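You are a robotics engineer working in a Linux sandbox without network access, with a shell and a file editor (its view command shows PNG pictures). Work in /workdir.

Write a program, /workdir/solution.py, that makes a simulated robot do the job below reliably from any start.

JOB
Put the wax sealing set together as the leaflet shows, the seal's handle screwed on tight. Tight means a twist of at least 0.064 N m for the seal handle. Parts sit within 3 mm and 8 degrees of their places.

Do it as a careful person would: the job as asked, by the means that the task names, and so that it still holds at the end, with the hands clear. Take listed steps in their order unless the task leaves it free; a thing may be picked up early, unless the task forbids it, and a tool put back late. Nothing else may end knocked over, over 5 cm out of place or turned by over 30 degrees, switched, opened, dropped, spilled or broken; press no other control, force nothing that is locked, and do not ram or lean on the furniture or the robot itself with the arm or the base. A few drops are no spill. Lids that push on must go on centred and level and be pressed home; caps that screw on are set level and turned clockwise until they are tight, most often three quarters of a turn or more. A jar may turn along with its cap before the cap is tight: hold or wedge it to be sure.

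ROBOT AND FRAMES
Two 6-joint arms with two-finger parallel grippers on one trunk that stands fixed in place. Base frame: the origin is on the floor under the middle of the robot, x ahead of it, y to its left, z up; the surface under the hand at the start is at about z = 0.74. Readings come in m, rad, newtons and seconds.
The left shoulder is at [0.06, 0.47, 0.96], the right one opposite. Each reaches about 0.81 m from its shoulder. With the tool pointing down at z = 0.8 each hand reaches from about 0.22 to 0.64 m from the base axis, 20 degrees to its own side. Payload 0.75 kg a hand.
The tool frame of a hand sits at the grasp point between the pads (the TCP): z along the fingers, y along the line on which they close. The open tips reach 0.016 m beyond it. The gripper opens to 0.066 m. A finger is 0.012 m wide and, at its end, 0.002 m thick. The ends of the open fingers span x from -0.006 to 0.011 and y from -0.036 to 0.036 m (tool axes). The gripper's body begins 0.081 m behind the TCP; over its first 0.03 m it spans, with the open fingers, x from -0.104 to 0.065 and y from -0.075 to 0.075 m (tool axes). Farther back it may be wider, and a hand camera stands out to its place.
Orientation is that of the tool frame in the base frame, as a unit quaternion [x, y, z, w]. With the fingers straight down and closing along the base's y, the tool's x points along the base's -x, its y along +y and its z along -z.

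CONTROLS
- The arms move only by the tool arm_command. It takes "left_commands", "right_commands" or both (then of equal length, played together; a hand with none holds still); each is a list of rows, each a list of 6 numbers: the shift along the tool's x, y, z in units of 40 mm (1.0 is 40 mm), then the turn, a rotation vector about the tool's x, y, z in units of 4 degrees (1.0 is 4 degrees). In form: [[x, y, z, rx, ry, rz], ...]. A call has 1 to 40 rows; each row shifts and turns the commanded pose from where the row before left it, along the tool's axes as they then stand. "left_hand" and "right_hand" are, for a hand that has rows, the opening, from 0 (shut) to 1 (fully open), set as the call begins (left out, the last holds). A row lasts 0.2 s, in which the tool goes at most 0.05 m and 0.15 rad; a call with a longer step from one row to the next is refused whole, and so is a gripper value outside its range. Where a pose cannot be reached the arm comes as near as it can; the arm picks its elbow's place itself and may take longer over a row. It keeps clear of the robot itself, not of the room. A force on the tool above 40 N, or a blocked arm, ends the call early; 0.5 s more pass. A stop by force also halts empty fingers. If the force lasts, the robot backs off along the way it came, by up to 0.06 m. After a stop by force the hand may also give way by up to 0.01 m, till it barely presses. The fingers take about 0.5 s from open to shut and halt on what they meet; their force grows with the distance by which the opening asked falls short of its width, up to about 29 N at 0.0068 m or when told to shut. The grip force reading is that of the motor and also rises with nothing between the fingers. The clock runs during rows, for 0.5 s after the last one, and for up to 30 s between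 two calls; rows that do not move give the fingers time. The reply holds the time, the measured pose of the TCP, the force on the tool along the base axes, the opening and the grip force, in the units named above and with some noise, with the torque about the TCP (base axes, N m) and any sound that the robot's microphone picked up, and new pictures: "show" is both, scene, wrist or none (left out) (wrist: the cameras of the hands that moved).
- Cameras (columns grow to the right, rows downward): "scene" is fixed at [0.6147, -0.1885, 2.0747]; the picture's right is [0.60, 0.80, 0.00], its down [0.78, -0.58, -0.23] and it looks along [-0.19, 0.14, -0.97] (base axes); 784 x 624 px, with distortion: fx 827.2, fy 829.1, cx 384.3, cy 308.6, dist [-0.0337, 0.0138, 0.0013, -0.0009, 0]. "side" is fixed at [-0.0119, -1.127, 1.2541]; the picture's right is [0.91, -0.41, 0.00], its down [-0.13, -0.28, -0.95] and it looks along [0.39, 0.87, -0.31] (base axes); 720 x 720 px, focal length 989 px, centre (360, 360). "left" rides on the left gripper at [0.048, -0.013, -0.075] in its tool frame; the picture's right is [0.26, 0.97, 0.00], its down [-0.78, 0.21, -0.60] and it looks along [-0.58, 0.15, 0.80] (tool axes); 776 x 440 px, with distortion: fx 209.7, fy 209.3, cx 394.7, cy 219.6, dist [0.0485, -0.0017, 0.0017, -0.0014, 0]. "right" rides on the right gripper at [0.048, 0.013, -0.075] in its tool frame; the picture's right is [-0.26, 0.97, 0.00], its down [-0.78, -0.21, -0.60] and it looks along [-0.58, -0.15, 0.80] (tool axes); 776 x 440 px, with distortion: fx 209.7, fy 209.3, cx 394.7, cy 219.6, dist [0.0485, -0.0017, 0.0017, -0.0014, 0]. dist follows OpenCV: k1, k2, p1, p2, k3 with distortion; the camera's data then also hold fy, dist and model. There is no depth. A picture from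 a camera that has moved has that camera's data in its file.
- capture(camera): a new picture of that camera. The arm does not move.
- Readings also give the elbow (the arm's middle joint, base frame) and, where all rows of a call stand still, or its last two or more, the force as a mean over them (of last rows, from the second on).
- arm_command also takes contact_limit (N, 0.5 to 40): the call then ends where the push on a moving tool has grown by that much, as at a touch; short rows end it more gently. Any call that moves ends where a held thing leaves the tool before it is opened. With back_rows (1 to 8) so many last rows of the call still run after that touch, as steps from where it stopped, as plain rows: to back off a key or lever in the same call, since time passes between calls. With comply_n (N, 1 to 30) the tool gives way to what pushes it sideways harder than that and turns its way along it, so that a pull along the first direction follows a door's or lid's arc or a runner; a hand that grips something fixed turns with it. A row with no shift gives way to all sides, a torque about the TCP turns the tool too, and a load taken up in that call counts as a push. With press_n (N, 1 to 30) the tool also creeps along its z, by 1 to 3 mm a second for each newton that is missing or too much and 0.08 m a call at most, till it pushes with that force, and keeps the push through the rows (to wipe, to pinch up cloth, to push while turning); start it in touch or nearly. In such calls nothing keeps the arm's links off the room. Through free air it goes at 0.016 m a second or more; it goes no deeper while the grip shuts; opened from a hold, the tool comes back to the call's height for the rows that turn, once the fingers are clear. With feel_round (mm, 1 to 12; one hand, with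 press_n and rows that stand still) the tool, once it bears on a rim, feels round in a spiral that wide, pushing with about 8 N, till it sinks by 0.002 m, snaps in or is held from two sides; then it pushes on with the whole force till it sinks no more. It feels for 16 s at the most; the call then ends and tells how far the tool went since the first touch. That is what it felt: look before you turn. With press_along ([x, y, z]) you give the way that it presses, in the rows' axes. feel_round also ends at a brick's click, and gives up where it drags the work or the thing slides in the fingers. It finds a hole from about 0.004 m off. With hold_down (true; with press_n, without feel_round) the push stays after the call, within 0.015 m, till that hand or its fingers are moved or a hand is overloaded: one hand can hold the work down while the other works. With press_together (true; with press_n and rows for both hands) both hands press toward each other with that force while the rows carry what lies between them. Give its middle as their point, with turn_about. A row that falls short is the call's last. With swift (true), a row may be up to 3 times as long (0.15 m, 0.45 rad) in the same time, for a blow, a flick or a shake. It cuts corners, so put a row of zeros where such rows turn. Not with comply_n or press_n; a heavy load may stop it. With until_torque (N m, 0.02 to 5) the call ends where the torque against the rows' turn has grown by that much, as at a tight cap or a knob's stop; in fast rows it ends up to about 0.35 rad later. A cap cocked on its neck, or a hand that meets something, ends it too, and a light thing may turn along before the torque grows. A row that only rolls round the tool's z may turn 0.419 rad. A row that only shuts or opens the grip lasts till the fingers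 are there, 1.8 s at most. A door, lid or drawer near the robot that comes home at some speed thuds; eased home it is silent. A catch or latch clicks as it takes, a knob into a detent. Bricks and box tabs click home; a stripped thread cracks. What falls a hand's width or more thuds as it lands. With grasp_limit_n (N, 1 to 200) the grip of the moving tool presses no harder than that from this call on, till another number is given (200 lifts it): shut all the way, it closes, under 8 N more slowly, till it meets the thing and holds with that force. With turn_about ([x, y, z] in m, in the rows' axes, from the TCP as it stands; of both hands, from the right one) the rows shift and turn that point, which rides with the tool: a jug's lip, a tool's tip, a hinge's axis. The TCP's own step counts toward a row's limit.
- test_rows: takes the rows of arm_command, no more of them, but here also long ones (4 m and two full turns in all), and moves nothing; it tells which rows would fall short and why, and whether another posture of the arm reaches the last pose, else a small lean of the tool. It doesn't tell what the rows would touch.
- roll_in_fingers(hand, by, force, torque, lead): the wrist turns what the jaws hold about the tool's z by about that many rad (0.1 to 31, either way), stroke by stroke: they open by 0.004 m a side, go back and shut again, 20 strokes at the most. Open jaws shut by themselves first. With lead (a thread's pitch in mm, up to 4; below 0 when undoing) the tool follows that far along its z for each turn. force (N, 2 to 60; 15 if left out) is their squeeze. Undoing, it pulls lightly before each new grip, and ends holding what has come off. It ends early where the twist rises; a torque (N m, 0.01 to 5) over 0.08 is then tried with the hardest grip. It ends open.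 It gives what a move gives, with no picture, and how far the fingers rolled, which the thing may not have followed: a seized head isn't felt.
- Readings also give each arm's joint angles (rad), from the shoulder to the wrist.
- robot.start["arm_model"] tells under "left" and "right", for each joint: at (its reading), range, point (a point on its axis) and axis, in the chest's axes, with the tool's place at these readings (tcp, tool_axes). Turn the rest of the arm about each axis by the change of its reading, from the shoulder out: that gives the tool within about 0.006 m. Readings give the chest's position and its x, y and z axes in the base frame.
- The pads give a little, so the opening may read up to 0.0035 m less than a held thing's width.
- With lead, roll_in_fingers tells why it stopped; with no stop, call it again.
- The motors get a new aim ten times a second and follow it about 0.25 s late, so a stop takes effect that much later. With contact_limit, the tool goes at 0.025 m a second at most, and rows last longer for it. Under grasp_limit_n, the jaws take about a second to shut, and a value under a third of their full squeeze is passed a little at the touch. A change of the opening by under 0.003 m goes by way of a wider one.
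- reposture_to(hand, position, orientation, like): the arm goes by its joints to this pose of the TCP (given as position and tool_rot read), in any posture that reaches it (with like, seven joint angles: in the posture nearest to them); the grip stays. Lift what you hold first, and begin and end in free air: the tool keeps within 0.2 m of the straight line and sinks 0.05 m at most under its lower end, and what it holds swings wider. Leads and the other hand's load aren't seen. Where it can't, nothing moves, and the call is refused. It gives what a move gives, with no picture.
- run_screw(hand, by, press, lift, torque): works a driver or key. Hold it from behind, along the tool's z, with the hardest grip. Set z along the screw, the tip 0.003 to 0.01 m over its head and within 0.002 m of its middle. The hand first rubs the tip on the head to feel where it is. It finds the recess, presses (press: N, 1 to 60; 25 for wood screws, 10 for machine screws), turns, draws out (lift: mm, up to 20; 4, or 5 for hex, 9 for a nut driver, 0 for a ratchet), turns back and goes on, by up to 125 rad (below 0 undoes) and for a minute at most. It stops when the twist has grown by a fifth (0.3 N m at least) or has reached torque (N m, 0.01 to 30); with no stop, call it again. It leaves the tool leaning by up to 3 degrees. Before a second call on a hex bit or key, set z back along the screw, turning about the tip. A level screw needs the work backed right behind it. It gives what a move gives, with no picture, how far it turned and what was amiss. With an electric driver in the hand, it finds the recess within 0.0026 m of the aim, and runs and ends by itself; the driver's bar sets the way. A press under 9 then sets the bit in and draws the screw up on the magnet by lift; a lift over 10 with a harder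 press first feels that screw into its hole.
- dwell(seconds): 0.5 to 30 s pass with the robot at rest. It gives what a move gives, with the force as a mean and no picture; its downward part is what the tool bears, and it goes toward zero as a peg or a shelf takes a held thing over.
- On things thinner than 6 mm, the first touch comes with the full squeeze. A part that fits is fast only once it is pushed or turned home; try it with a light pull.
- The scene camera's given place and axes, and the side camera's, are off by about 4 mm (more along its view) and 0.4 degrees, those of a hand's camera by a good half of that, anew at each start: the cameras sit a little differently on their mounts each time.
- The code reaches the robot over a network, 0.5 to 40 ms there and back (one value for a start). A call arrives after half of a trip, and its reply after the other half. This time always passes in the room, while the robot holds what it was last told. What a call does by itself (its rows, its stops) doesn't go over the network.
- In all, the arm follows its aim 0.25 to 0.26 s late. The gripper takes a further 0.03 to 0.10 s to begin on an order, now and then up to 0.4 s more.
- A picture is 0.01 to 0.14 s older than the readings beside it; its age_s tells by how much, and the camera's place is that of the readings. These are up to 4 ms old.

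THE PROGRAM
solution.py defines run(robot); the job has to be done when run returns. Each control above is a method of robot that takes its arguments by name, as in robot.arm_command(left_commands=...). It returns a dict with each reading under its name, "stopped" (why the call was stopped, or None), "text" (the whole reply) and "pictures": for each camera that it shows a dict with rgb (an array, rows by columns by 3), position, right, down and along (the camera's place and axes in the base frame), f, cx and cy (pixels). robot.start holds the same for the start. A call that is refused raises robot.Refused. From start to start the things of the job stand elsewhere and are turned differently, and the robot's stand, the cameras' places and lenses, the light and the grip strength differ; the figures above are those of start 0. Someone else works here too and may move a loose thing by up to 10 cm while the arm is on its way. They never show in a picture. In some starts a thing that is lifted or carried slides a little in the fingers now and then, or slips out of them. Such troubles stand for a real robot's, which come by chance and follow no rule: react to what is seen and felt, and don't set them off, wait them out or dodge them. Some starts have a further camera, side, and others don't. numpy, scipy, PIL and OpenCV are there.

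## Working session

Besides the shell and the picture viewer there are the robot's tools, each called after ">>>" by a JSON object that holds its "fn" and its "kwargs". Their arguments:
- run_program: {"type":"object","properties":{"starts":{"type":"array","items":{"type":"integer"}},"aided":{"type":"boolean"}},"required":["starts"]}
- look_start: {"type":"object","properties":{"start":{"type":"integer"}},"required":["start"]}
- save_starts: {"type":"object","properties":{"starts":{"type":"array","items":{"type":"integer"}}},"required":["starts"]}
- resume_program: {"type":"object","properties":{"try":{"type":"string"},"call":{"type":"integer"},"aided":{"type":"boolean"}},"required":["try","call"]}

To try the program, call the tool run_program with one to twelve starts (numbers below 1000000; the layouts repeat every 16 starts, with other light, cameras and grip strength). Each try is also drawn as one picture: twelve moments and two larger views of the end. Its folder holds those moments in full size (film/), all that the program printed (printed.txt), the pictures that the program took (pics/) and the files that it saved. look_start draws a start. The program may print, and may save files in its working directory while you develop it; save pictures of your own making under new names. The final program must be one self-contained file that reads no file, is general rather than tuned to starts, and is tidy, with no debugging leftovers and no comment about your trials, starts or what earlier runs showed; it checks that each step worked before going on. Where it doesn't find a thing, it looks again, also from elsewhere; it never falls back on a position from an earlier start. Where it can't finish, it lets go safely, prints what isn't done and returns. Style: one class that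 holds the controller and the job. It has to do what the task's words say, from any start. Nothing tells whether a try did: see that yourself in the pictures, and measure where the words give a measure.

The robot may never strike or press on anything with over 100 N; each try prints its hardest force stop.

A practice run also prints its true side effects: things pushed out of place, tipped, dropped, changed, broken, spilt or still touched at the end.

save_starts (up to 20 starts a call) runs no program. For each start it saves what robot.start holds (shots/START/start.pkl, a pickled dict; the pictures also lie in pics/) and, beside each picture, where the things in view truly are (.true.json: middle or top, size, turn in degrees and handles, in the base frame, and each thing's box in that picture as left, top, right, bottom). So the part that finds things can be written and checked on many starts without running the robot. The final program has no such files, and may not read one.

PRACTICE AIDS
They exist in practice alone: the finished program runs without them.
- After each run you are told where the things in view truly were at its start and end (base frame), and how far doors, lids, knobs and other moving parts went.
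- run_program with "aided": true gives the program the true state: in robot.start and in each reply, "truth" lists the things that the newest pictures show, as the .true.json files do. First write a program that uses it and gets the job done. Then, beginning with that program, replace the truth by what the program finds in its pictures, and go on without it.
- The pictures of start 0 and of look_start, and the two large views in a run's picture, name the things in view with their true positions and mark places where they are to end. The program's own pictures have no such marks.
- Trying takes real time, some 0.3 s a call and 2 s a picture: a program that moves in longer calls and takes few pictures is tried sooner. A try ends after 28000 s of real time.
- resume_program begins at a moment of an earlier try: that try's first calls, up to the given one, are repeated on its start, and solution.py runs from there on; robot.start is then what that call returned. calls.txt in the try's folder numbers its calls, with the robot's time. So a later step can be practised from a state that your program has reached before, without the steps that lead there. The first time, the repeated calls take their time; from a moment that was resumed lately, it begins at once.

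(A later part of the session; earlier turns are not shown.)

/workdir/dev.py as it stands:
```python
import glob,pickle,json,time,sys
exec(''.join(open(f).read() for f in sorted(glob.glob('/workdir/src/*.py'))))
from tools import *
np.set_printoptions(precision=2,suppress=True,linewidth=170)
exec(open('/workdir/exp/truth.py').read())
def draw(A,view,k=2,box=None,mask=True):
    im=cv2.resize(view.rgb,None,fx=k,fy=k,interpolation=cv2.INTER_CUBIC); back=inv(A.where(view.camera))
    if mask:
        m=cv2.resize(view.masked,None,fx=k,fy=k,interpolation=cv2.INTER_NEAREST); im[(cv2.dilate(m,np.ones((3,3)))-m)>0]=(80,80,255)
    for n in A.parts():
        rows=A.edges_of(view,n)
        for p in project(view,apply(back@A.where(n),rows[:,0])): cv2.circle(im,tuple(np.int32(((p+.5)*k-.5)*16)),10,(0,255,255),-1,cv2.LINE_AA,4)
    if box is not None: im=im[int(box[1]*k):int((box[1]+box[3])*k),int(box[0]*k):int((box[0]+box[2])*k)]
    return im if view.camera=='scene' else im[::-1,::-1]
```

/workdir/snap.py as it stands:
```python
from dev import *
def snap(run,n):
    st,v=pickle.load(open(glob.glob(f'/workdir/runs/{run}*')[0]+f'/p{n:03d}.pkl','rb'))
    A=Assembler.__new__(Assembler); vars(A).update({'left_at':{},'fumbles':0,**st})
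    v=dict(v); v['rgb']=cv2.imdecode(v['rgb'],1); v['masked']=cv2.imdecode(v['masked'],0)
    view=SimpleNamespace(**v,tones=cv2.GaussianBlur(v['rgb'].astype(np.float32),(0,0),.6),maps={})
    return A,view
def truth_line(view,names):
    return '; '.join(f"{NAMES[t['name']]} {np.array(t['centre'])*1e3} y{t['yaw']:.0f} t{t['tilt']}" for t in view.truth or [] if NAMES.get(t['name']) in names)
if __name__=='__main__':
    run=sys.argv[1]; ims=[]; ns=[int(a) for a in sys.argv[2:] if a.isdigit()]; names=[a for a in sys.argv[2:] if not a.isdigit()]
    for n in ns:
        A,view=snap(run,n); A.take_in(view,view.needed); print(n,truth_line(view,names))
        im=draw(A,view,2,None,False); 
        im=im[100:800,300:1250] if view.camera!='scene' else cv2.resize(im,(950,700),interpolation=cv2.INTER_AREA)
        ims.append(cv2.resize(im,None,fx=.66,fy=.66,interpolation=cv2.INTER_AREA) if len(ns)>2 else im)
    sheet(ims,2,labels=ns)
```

```bash
cd /workdir; export OMP_NUM_THREADS=1 OPENBLAS_NUM_THREADS=1; python snap.py 028_start77 68 73 75 76 spoon ring board; cp v/a.png v/b.png; python snap.py 028_start72 58 59 60 61 spoon ring board; awk '/P61 /{f=1} f{print} /P72 /{exit}' runs/028_start72/log.txt | grep -v "travel\|<grip" | cut -c1-170 | head -40
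```

```text
68 board [584.  18. 747.] y-90 t0; ring [584.  53. 801.] y31 t0; spoon [549.   1. 789.] y-132 t54
73 board [584.  18. 747.] y-90 t0; ring [584.  53. 801.] y31 t0; spoon [549.   1. 789.] y-132 t54
75 board [584.  18. 747.] y-90 t0; ring [584.  53. 801.] y31 t0; spoon [549.   1. 789.] y-132 t54
76 board [584.  18. 747.] y-90 t0; ring [584.  54. 801.] y30 t0; spoon [540.   7. 794.] y-107 t54
58 board [ 490. -106.  747.] y-106 t0; ring [500. -72. 801.] y14 t0; spoon [467. -97. 810.] y-141 t2
59 board [ 490. -106.  747.] y-106 t0; ring [500. -72. 801.] y14 t0; spoon [ 454. -107.  789.] y-147 t54
60 board [ 490. -106.  747.] y-106 t0; ring [500. -72. 801.] y14 t0; spoon [ 454. -107.  789.] y-147 t54
61 board [ 490. -106.  747.] y-106 t0; ring [500. -72. 801.] y14 t0; spoon [ 454. -107.  789.] y-147 t54
  P61 #331 boa/181:89 rin/139:81 spo/115:50 han/84:93 rac/56:98 pil2/30:83
  spot spoon False
  P62 #335 spo/166:46 rac/162:99 boa/137:97 rin/113:78 han/53:83 hea/39:77
  spot spoon False
  P63 #341 spo/166:45 rac/162:99 boa/137:95 rin/114:77 han/53:83 hea/39:77
  spot spoon False
  P64 #347 rac/124:98 hea/70:83
  spot spoon False
  P65 #350 rac/173:99 han/78:97 hea/43:95 boa/28:96
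  spot spoon False
  P66 #356 spo/231:43 rin/186:79 boa/159:99 rac/109:94 hea/41:80
  spot spoon False
  P67 #359 boa/107:94 rac/67:100 spo/37:32 hea/31:87
  spot spoon False
  P68 #363 han/57:98
  spot spoon False
  P69 #366 boa/114:93 rin/105:88 spo/88:43 rac/88:99 hea/62:85 pil2/23:100
  spot spoon (None, '[ 575.3 -105.3  755.1] ax[2.4 6.5] yaw70.1')
doubted ['spoon']
>inspect  #366 t623/840
>fit spoon  #366 t623/840
 plan spoon cost=inf
 >plan_stopover spoon [ 575.3 -105.3  755.1]/70/7  #366 t623/840
 <plan_stopover cost=inf
PRINT Step failed: out of the hands' reach: spoon
>recover  #366 t623/844
 >survey  #366 t623/844
  P70 #369 rac/162:99 rin/138:79 boa/137:96 spo/126:25 han/53:81 hea/39:82
  spot spoon False
  P71 #375 rac/162:99 rin/138:79 boa/137:97 spo/126:22 han/53:83 hea/39:82
  spot spoon False
  P72 #381 rac/127:98 hea/70:79
```

View /workdir/v/b.png

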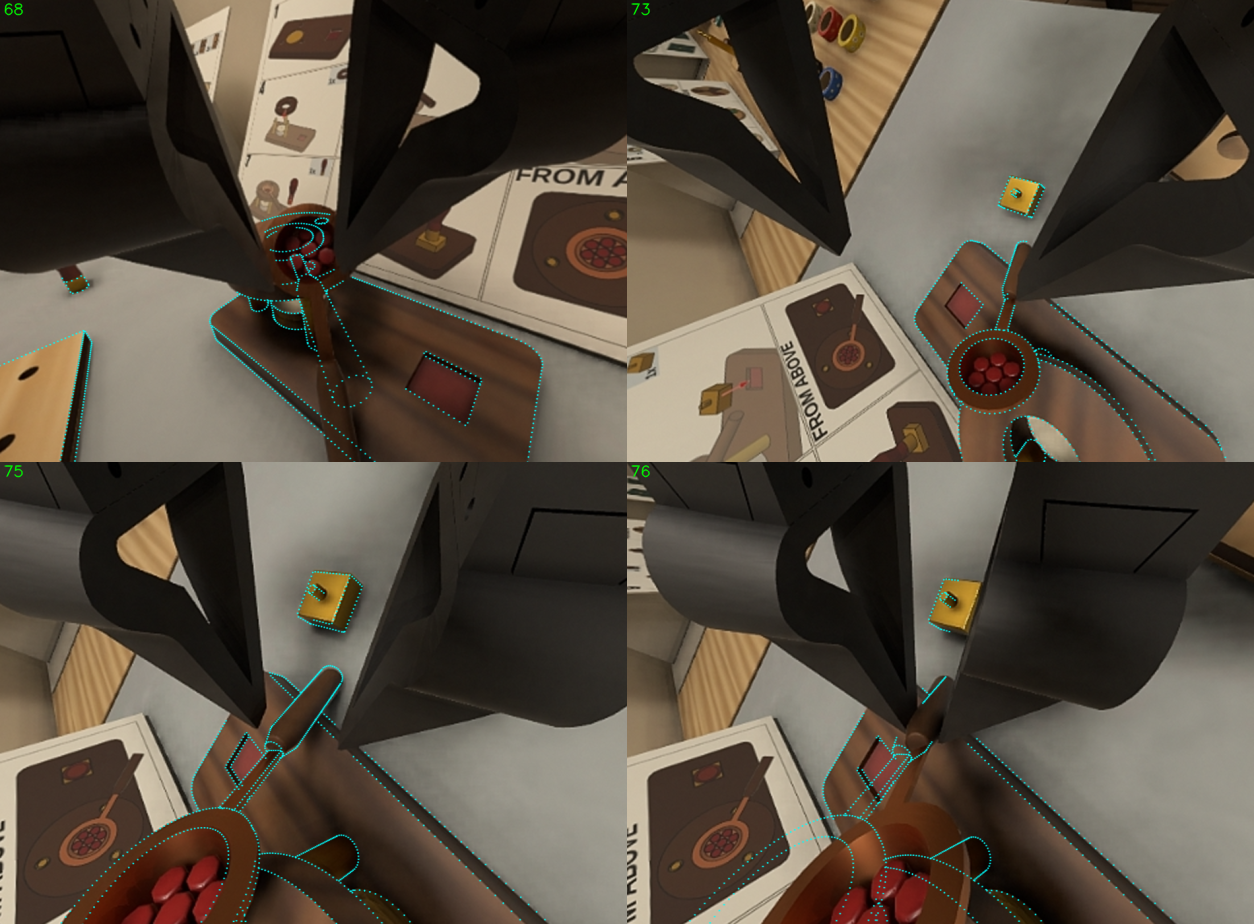

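View /workdir/v/a.png

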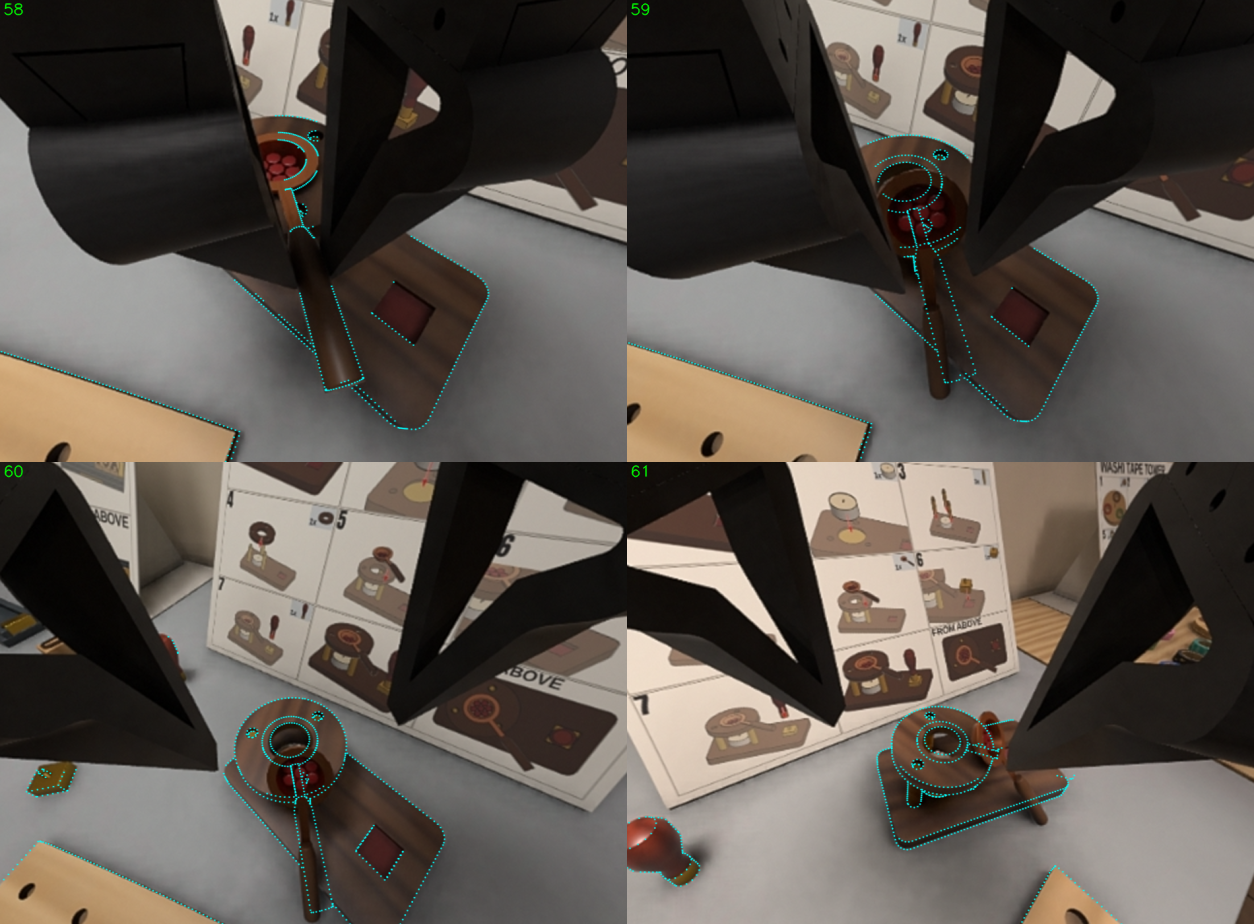

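```bash
cd /workdir; wc -l src/*.py; cat src/f_job.py
```

```text
  534 src/a_geo.py
  118 src/a_scene.py
  217 src/b_belief.py
  183 src/c_move.py
  164 src/d_find.py
  182 src/e_hand.py
  191 src/f_job.py
 1589 total

    # -------------------------------------------------------------- screwing

    def plan_strokes(self):
        """The hand, its grasp and its azimuths, in clockwise order, for the widest stroke about the handle."""
        at, obstacles, options = self.where("handle")[:3, 3], self.obstacles("handle"), []
        for hand, lean in product(SIDES, np.arange(0, 56, 5) * DEG):
            grasp = pointing(KNOB, 0, lean) @ pose(TIP - PAD)
            azimuths = bearing(hand, at) + np.arange(90, -91, -5) * DEG
            poses = np.array([flat(*at, azimuth) @ grasp for azimuth in azimuths])
            free = (self.strain(hand, poses, 0.17) < AWKWARD) & [self.room(T, STROKE_OPENING, obstacles) > 0 for T in poses]
            for run in np.split(azimuths[free], np.flatnonzero(np.diff(np.flatnonzero(free)) > 1) + 1):
                options.append((len(run) * (np.cos(lean) - 0.3), hand, grasp, run))
        _, hand, grasp, azimuths = max(options, key=lambda option: option[0])
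        if len(azimuths) < 7:
            raise RuntimeError("no hand can turn the handle")
        return hand, grasp, azimuths

    def stroke(self, hand, steps, stride):
        """Grips the handle and turns it clockwise by steps of 5 degrees, pressing down; gives whether it gets firm."""
        start, axis, lag = self.where(hand), pose(self.where("handle")[:3, 3]), self.lag[hand].copy()
        self.grip(hand, 0)
        if not self.holds(hand, "handle"):
            raise RuntimeError("the fingers have missed the handle")
        made, twist = 0, 0.0
        while made < steps and twist < FIRM_TWIST:
            turns = range(made, min(steps, made + (stride if twist < FIRM_TWIST / 2 else 1)) + 1)
            goals = np.array([axis @ flat(0, 0, 0, -5 * DEG * k) @ inv(axis) @ start for k in turns])
            since, *path = self.readings_for(hand, goals)
            self.follow(hand, path, push=6, since=since)
            made, T = turns[-1], self.where(hand)
            twist = -forward(hand, self.joints[hand])[0][:3, 2] @ self.reply[hand + "_ft_torque"] - ROLL_FRICTION
            if twist < FIRM_TWIST / 2:
                miss = self.miss(hand, goals[-1], PAD) * [1, 1, 0, 1, 1, 1]
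                self.lag[hand] += 0.6 * np.linalg.solve(jacobian(hand, self.joints[hand], apply(T, PAD)), miss)
        self.turned += 5 * DEG * made
        self.lag[hand] = lag
        self.follow(hand, [self.joints[hand]])
        self.grip(hand, STROKE_OPENING)
        return twist >= FIRM_TWIST

    def screw(self):
        """Turns the handle down stroke by stroke, until two strokes in a row find it firm on the head."""
        hand, grasp, azimuths = self.plan_strokes()
        firm = 0

        def goal(azimuth):
            return flat(*self.where("handle")[:3, 3], azimuth) @ grasp

        self.park(OTHER[hand])
        self.travel(hand, raised(goal(azimuths[0]), 0.04), STROKE_OPENING)
        self.look(hand, "handle", "board")
        self.glide(hand, raised(goal(azimuths[0]), 0.003), 0.006)
        self.look(hand, "handle", "board")
        ahead = azimuths
        while not self.tight:
            if not self.seated("handle") or not self.seated("head"):
                raise RuntimeError("the seal has left its place")
            if firm > 3 or self.turned > 14 * np.pi:
                raise RuntimeError("the handle does not screw down")
            self.settle(hand, goal(ahead[0]), PAD, across=1, height=3, turn=2)
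            board, low = self.where("board"), self.local["handle"][2, 3] < HANDLE_HOME + 1.9 * MM
            firm = firm + 1 if self.stroke(hand, len(ahead) - 1, 1 if firm else 2 if low else 3) else 0
            self.loosen("handle", spread((0.4, 0.4, 0.7), 0.5))
            self.loosen("board", spread((1.5, 1.5, 0), (0, 0, 3)))
            ahead = azimuths[len(azimuths) // 3:][:9] if firm else azimuths
            now = np.argmin([norm(gap(self.where(hand), goal(azimuth))[3:]) for azimuth in azimuths])
            shares = np.linspace(0, 1, int(abs(ahead[0] - azimuths[now]) / (6 * DEG)) + 3)[1:]
            back = [raised(goal(azimuths[now] + s * (ahead[0] - azimuths[now])), 0.03 * s * (1 - s)) for s in shares]
            self.follow(hand, [self.readings_for(hand, T) for T in back], 1)
            self.look(hand, "handle", "board")
            firm += wrap(yaw_of(board) - yaw_of(self.where("board"))) > 5 * DEG
            self.tight = firm >= 2 and (self.local["handle"][2, 3] < HANDLE_HOME + 1.9 * MM or self.turned > 7 * np.pi)
        self.lift_clear(hand, "handle")
        self.doubted = set(PARTS)

    # -------------------------------------------------------------- the job

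    def seated(self, name):
        """Whether a part is believed to sit in its place on the board."""
        if name in self.lost or self.parent[name] != "board":
            return False
        kind = PARTS[name]
        off = inv(kind.seats[0]) @ self.local[name]
        lowest = HANDLE_HOME - kind.seats[0, 2, 3] if name == "handle" else 0
        return (norm(off[:2, 3]) < 3.2 * MM and lowest - 3 * MM < off[2, 3] < 2.4 * MM and tilt_of(off) < 4 * DEG
                and (kind.turns < 20 * DEG or abs(wrap(yaw_of(off), kind.turns)) < 6 * DEG))

    def undone(self):
        """The parts that are not in their places, in the leaflet's order; the farthest pillar goes first."""
        if "board" not in self.local:
            return list(PARTS)
        board = self.where("board")
        pillars = sorted(PILLARS, key=lambda name: -(board @ PARTS[name].seats[0])[0, 3])
        return [name for name in ("tealight", *pillars, "ring", "spoon", "head", "handle") if not self.seated(name)]

    def fit(self, name):
        """Brings a part to its place on the board, or a stage nearer where no hand can do that in one go."""
        seats = PARTS[name].seats
        if self.parent[name] not in SIDES:
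            plan = self.plan(name, self.where(name), self.where("board") @ seats)
            if plan.cost > 2.5 and (stopover := self.plan_stopover(name, self.where(name))).cost + 0.5 < plan.cost:
                if self.take(name, stopover):
                    self.put(name, None, stopover.place)
                return
            if plan.cost == np.inf:
                raise self.loss("out of the hands' reach", name)
            if not self.take(name, plan):
                return
        plan = self.plan(name, None, self.where("board") @ seats)
        if plan.cost == np.inf or self.fumbles >= 2:
            return self.set_down(name)
        self.put(name, "board", seats[plan.end])
        if name == "handle":
            self.turned, self.tight = 0.0, False
        elif self.seated(name):
            self.suppose(name, "board", flat(*seats[0, :3, 3], yaw_of(self.local[name])), spread((0.4, 0.4, 0.15), 0.7))

    def inspect(self):
        """Looks the work over, from both sides if need be; a part that plainly is not in its place counts as lost."""
        unseen = {name for name in self.doubted if self.seated(name)}
        for name in unseen:
            self.loosen(name, spread((0.5, 0.5, 0.1), 1))
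        self.doubted = set()
        for hand in SIDES:
            if unseen and self.view_from(hand, raised(self.where("board"), 0.03)[:3, 3], 0.09):
                unseen -= set(self.look(hand, "board", wanted=unseen))
        self.lost |= unseen & self.doubted
        self.doubted = set()

    def recover(self):
        """After a failed step: frees the hands of what they do not really hold, lifts them, and looks anew."""
        for hand in SIDES:
            self.lag[hand] = SAG.copy()
            if (name := self.held(hand)) and not self.holds(hand, name):
                self.release(name, None)
                self.lost.add(name)
            elif name:
                self.lost.discard(name)
                self.fumbles += 1
            if not self.held(hand) and self.width(hand) < JAW - RELEASE:
                self.grip(hand, self.width(hand) + RELEASE)
            if (height := TABLE + 0.11 - apply(self.where(hand), TIP)[2]) > 0:
                self.glide(hand, raised(self.where(hand), height), 0.01)
        self.survey()

    def advance(self):
        """Does the next thing that the job needs."""
        undone = self.undone()
        if self.lost:
            self.survey()
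        elif hands := [hand for hand in SIDES if hand not in self.aligned]:
            self.align(hands[0])
        elif spare := [name for name in map(self.held, SIDES) if name and name not in undone[:1]]:
            self.set_down(spare[0])
        elif self.doubted and not any(map(self.held, SIDES)):
            self.inspect()
        elif undone:
            self.fit(undone[0])
        else:
            self.screw()

    def run(self):
        failed, troubles = False, []
        for _ in range(60):
            done = self.tight and not (failed or self.lost or self.doubted or self.undone())
            if done or len(troubles) > 12 or troubles[-4:] == troubles[-1:] * 4 != []:
                break
            try:
                self.recover() if failed else self.advance()
                failed = False
            except (RuntimeError, self.robot.Refused) as trouble:
                print("Step failed:", trouble)
                failed, troubles = True, troubles + [str(trouble)]
        self.finish()

    def finish(self):
        """Lets go of what is still held, takes the hands away and tells what is not done."""
        for hand in SIDES:
            try:
                if name := self.held(hand):
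                    self.set_down(name)
                self.park(hand)
            except (RuntimeError, self.robot.Refused) as trouble:
                print(f"The {hand} hand could not withdraw:", trouble)
        undone = self.undone() + ["tightening the handle"] * (not self.tight)
        print("Not done: " + ", ".join(undone) if undone else "The set is together and the handle is tight.")


def run(robot):
    Assembler(robot).run()
```

```bash
cd /workdir; cat src/e_hand.py
```

```text
    # -------------------------------------------------------------- taking and putting

    def plan(self, name, start, ends):
        """The easiest hand, grasp and end for taking a part from start (None: as it is held) to one of the ends."""
        kind, obstacles, cramps = PARTS[name], self.obstacles(name), {}
        hands, grasps, widths, costs = SIDES, kind.grasps, kind.widths, kind.costs
        if start is None:
            hands, grasps, widths, costs = [self.parent[name]], inv(self.local[name])[None], [self.width(self.parent[name])], 0

        def cramp(T, width):
            key = (np.round(T, 3) + 0).tobytes(), width
            if key not in cramps:
                room = self.room(T, width, obstacles)
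                cramps[key] = np.inf if room < -2.5 * MM else max(0, 1 - room / (2 * MM)) ** 2
            return cramps[key]

        best = SimpleNamespace(cost=np.inf)
        for hand, turn in product(hands, [pose()] if start is None else labellings(name, start)):
            strains = costs + self.strain(hand, ends[:, None] @ grasps, 0.06 * (start is not None))
            if start is not None:
                strains = strains + self.strain(hand, start @ turn @ grasps, 0.06)
            for end, k in zip(*np.unravel_index(np.argsort(strains, None), strains.shape)):
                cost = strains[end, k]
                if cost >= best.cost:
                    break
                if start is not None:
                    cost += cramp(start @ turn @ grasps[k], widths[k] + PLAY)
                if cost < best.cost:
                    cost += cramp(ends[end] @ grasps[k], widths[k] + RELEASE)
                if cost < best.cost:
                    best = SimpleNamespace(cost=cost, hand=hand, grasp=grasps[k], width=widths[k], end=end, turn=turn)
        return best

    def plan_stopover(self, name, start):
        """The easiest plan by way of a place on the bare table, where the part is set down and taken anew."""
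        rests, turns = LOOKS[name].rests, inv(PARTS[name].seats[0]) @ PARTS[name].seats
        others, ground = cKDTree(self.obstacles(name)[:, :2]), cKDTree(self.ground[:, :2])
        middle = self.ground[np.abs(self.ground[:, 1]) < 0.25]
        best, tried = SimpleNamespace(cost=np.inf), 0
        for point in self.rng.permutation(np.repeat(middle, 4, 0)):
            place = flat(*point, self.rng.uniform(0, 2 * np.pi)) @ rests[tried % len(rests)]
            skin = apply(place, SHAPES[name].skin)[:, :2]
            if tried < 30 + 150 / len(turns) and others.query(skin)[0].min() > 0.012 and ground.query(skin)[0].max() < 0.025:
                tried += 1
                plan = self.plan(name, start, place @ turns)
                if plan.cost < best.cost:
                    plan.place = place @ turns[plan.end]
                    onward = self.plan(name, place, self.where("board") @ PARTS[name].seats).cost
                    plan.cost += min(onward, 50) if start is None or tilt_of(start) > 10 * DEG else onward
                    plan.cost += WOBBLY * (name in PILLARS and tilt_of(place) < DEG)
                    best = min(best, plan, key=lambda plan: plan.cost)
        return best

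    def holds(self, hand, name):
        return self.width(hand) > 0.5 * MM and np.abs(self.width(hand) + MM - PARTS[name].widths).min() < 0.005

    def take(self, name, plan):
        """Picks a part up, and checks by the fingers' width and a picture that the hand has it.

        Gives False, with the hand still clear, if a closer look shows that the plan does not fit.
        """
        self.relabel(name, plan.turn)
        hand, grasp, planned = plan.hand, plan.grasp, self.where(name) @ plan.grasp

        def goal(height=0.0):
            return raised(self.where(name) @ grasp, height)

        over = apply(self.where(name), SHAPES[name].skin)[:, 2].max() - apply(goal(), TIP)[2]
        self.park(OTHER[hand])
        self.travel(hand, goal(over + 0.03), JAW)
        self.loosen(name, spread((0.5, 0.5, 0), (0, 0, 1)))
        self.look(hand, name)
        if norm(gap(planned, goal()) * [1, 1, 1, 0.06, 0.06, 0.06]) > 0.012:
            return False
        self.glide(hand, goal(over + 0.008), still=1, **{hand + "_hand": min((plan.width + PLAY) / JAW, 1.0)})
        self.look(hand, name)
        self.glide(hand, goal(0.004), 0.006)
        self.look(hand)
        self.settle(hand, goal(), across=0.8, height=1.3)
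        holder = self.parent[name]
        self.attach(name, hand)
        self.fumbles = 0
        if holder:
            self.loosen(holder, spread((2, 2, 0), (0, 0, 1.5)))
        self.grip(hand, 0)
        self.local[name][1, 3] -= apply(self.local[name] @ grasp, TIP)[1]
        self.loosen(name, spread(1, 2.5))
        if not self.holds(hand, name):
            raise self.loss("missed by the fingers", name)
        self.glide(hand, raised(self.where(hand), 0.02), 0.006)
        self.look(hand, name)
        return True

    def offset_under(self, name):
        """Half of how far the tops of the parts that this one fits onto stand off their places on the board."""
        tops = [apply(self.local[other], SHAPES[other].high * UP) - PARTS[other].seats[0, :3, 3]
                for other in UNDER.get(name, ())]
        return np.mean(tops or [0 * UP], 0) * [0.5, 0.5, 0]

    def sink(self, hand, goal, point, entry, across):
        """Lowers a held part in small steps, only while it is in line, until it is down or something bears it."""
        owed, free = 0.0, (self.lag[hand].copy(), self.friction[hand].copy())
        for _ in range(26):
            miss = self.miss(hand, goal, point)
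            height = -miss[2]
            if height < -0.7 * MM:
                break
            lined = norm(miss[:2]) < across * MM or height < entry - 1.5 * MM
            miss = 0.7 * miss
            miss[2] = -2.2 * MM if lined else min(0, entry + 2 * MM - height)
            self.creep(hand, miss, point)
            went = height + self.miss(hand, goal, point)[2]
            owed = max(0, owed - miss[2] - went) * (1 if went < MM and height - went < entry + 2 * MM else 0.5)
            if owed < 2 * MM:
                free = self.lag[hand].copy(), self.friction[hand].copy()
            borne = height < 0.8 * MM or self.reply[hand + "_contact_force"][2] > 7
            if owed > 9 * MM or (went < 0.3 * MM and owed > 3 * MM and borne):
                break
        self.lag[hand], self.friction[hand] = free

    def put(self, name, parent, seat):
        """Sets the held part on a seat in the parent's frame, trying again where it catches, and lets go."""
        hand, needed = self.parent[name], [name, parent] if parent else []
        entry, across = (PARTS[name].entry, 0.6) if parent else (0.0, 3)
        aside, short = 0 * UP, PARTS[name].short

        def goal(height=0.0):
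            shift = aside + self.offset_under(name) if parent else aside
            return raised(self.where(parent) @ pose(shift) @ seat, height) @ inv(self.local[name])

        def check(doubt=NO_DOUBT):
            """Looks, and gives the part's height over its seat."""
            self.loosen(name, doubt)
            self.look(hand, *needed, wanted=[name])
            return -self.miss(hand, goal(), self.local[name][:3, 3])[2]

        self.park(OTHER[hand])
        self.travel(hand, goal(entry + 0.018))
        height = check(spread(0.5, 1.5))
        for aside in np.r_[np.zeros((2, 3)), circle(0.8 * MM, 0, 4)]:
            if height < entry + 0.003:
                self.glide(hand, raised(self.where(hand), entry + 0.01 - height), 0.005)
                check(spread(0.3, 0.7))
            if self.strain(hand, goal(entry + 0.003)) == np.inf:
                raise RuntimeError(f"the {name} does not reach its place as it is held")
            self.glide(hand, goal(entry + 0.008), 0.005)
            check()
            self.settle(hand, goal(entry + 0.003), self.local[name][:3, 3], across)
            check()
            self.sink(hand, goal(short), self.local[name][:3, 3], entry, across)
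            height = check(spread(0.5, 1))
            down = height < short + max(2.1 * MM, entry / 2.5)
            if down or not parent:
                break
        if height > entry + short + 0.006:
            raise RuntimeError(f"the {name} does not come down to its place")
        self.follow(hand, [self.joints[hand]])
        self.release(name, parent)
        if down and parent:
            self.local[name] = flat(*seat[:3, 3], yaw_of(self.local[name]))
        self.grip(hand, self.width(hand) + RELEASE)
        self.lift_clear(hand, name)
        self.look(hand, name)

    def release(self, name, parent):
        """Takes a part to have left the hand."""
        self.attach(name, parent)
        self.loosen(name, spread(1, 2))
        self.left_at[name] = self.where(name)[:3, 3]

    def lift_clear(self, hand, name):
        top = apply(self.where(name), SHAPES[name].skin)[:, 2].max()
        self.lag[hand] = SAG.copy()
        self.glide(hand, raised(self.where(hand), max(0.02, top + 0.015 - apply(self.where(hand), TIP)[2])), 0.008, still=1)

    def set_down(self, name):
        """Puts a held part on the bare table."""
        plan = self.plan_stopover(name, None)
        if plan.cost == np.inf:
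            raise RuntimeError(f"there is no place to set the {name} down")
        self.put(name, None, plan.place)
```

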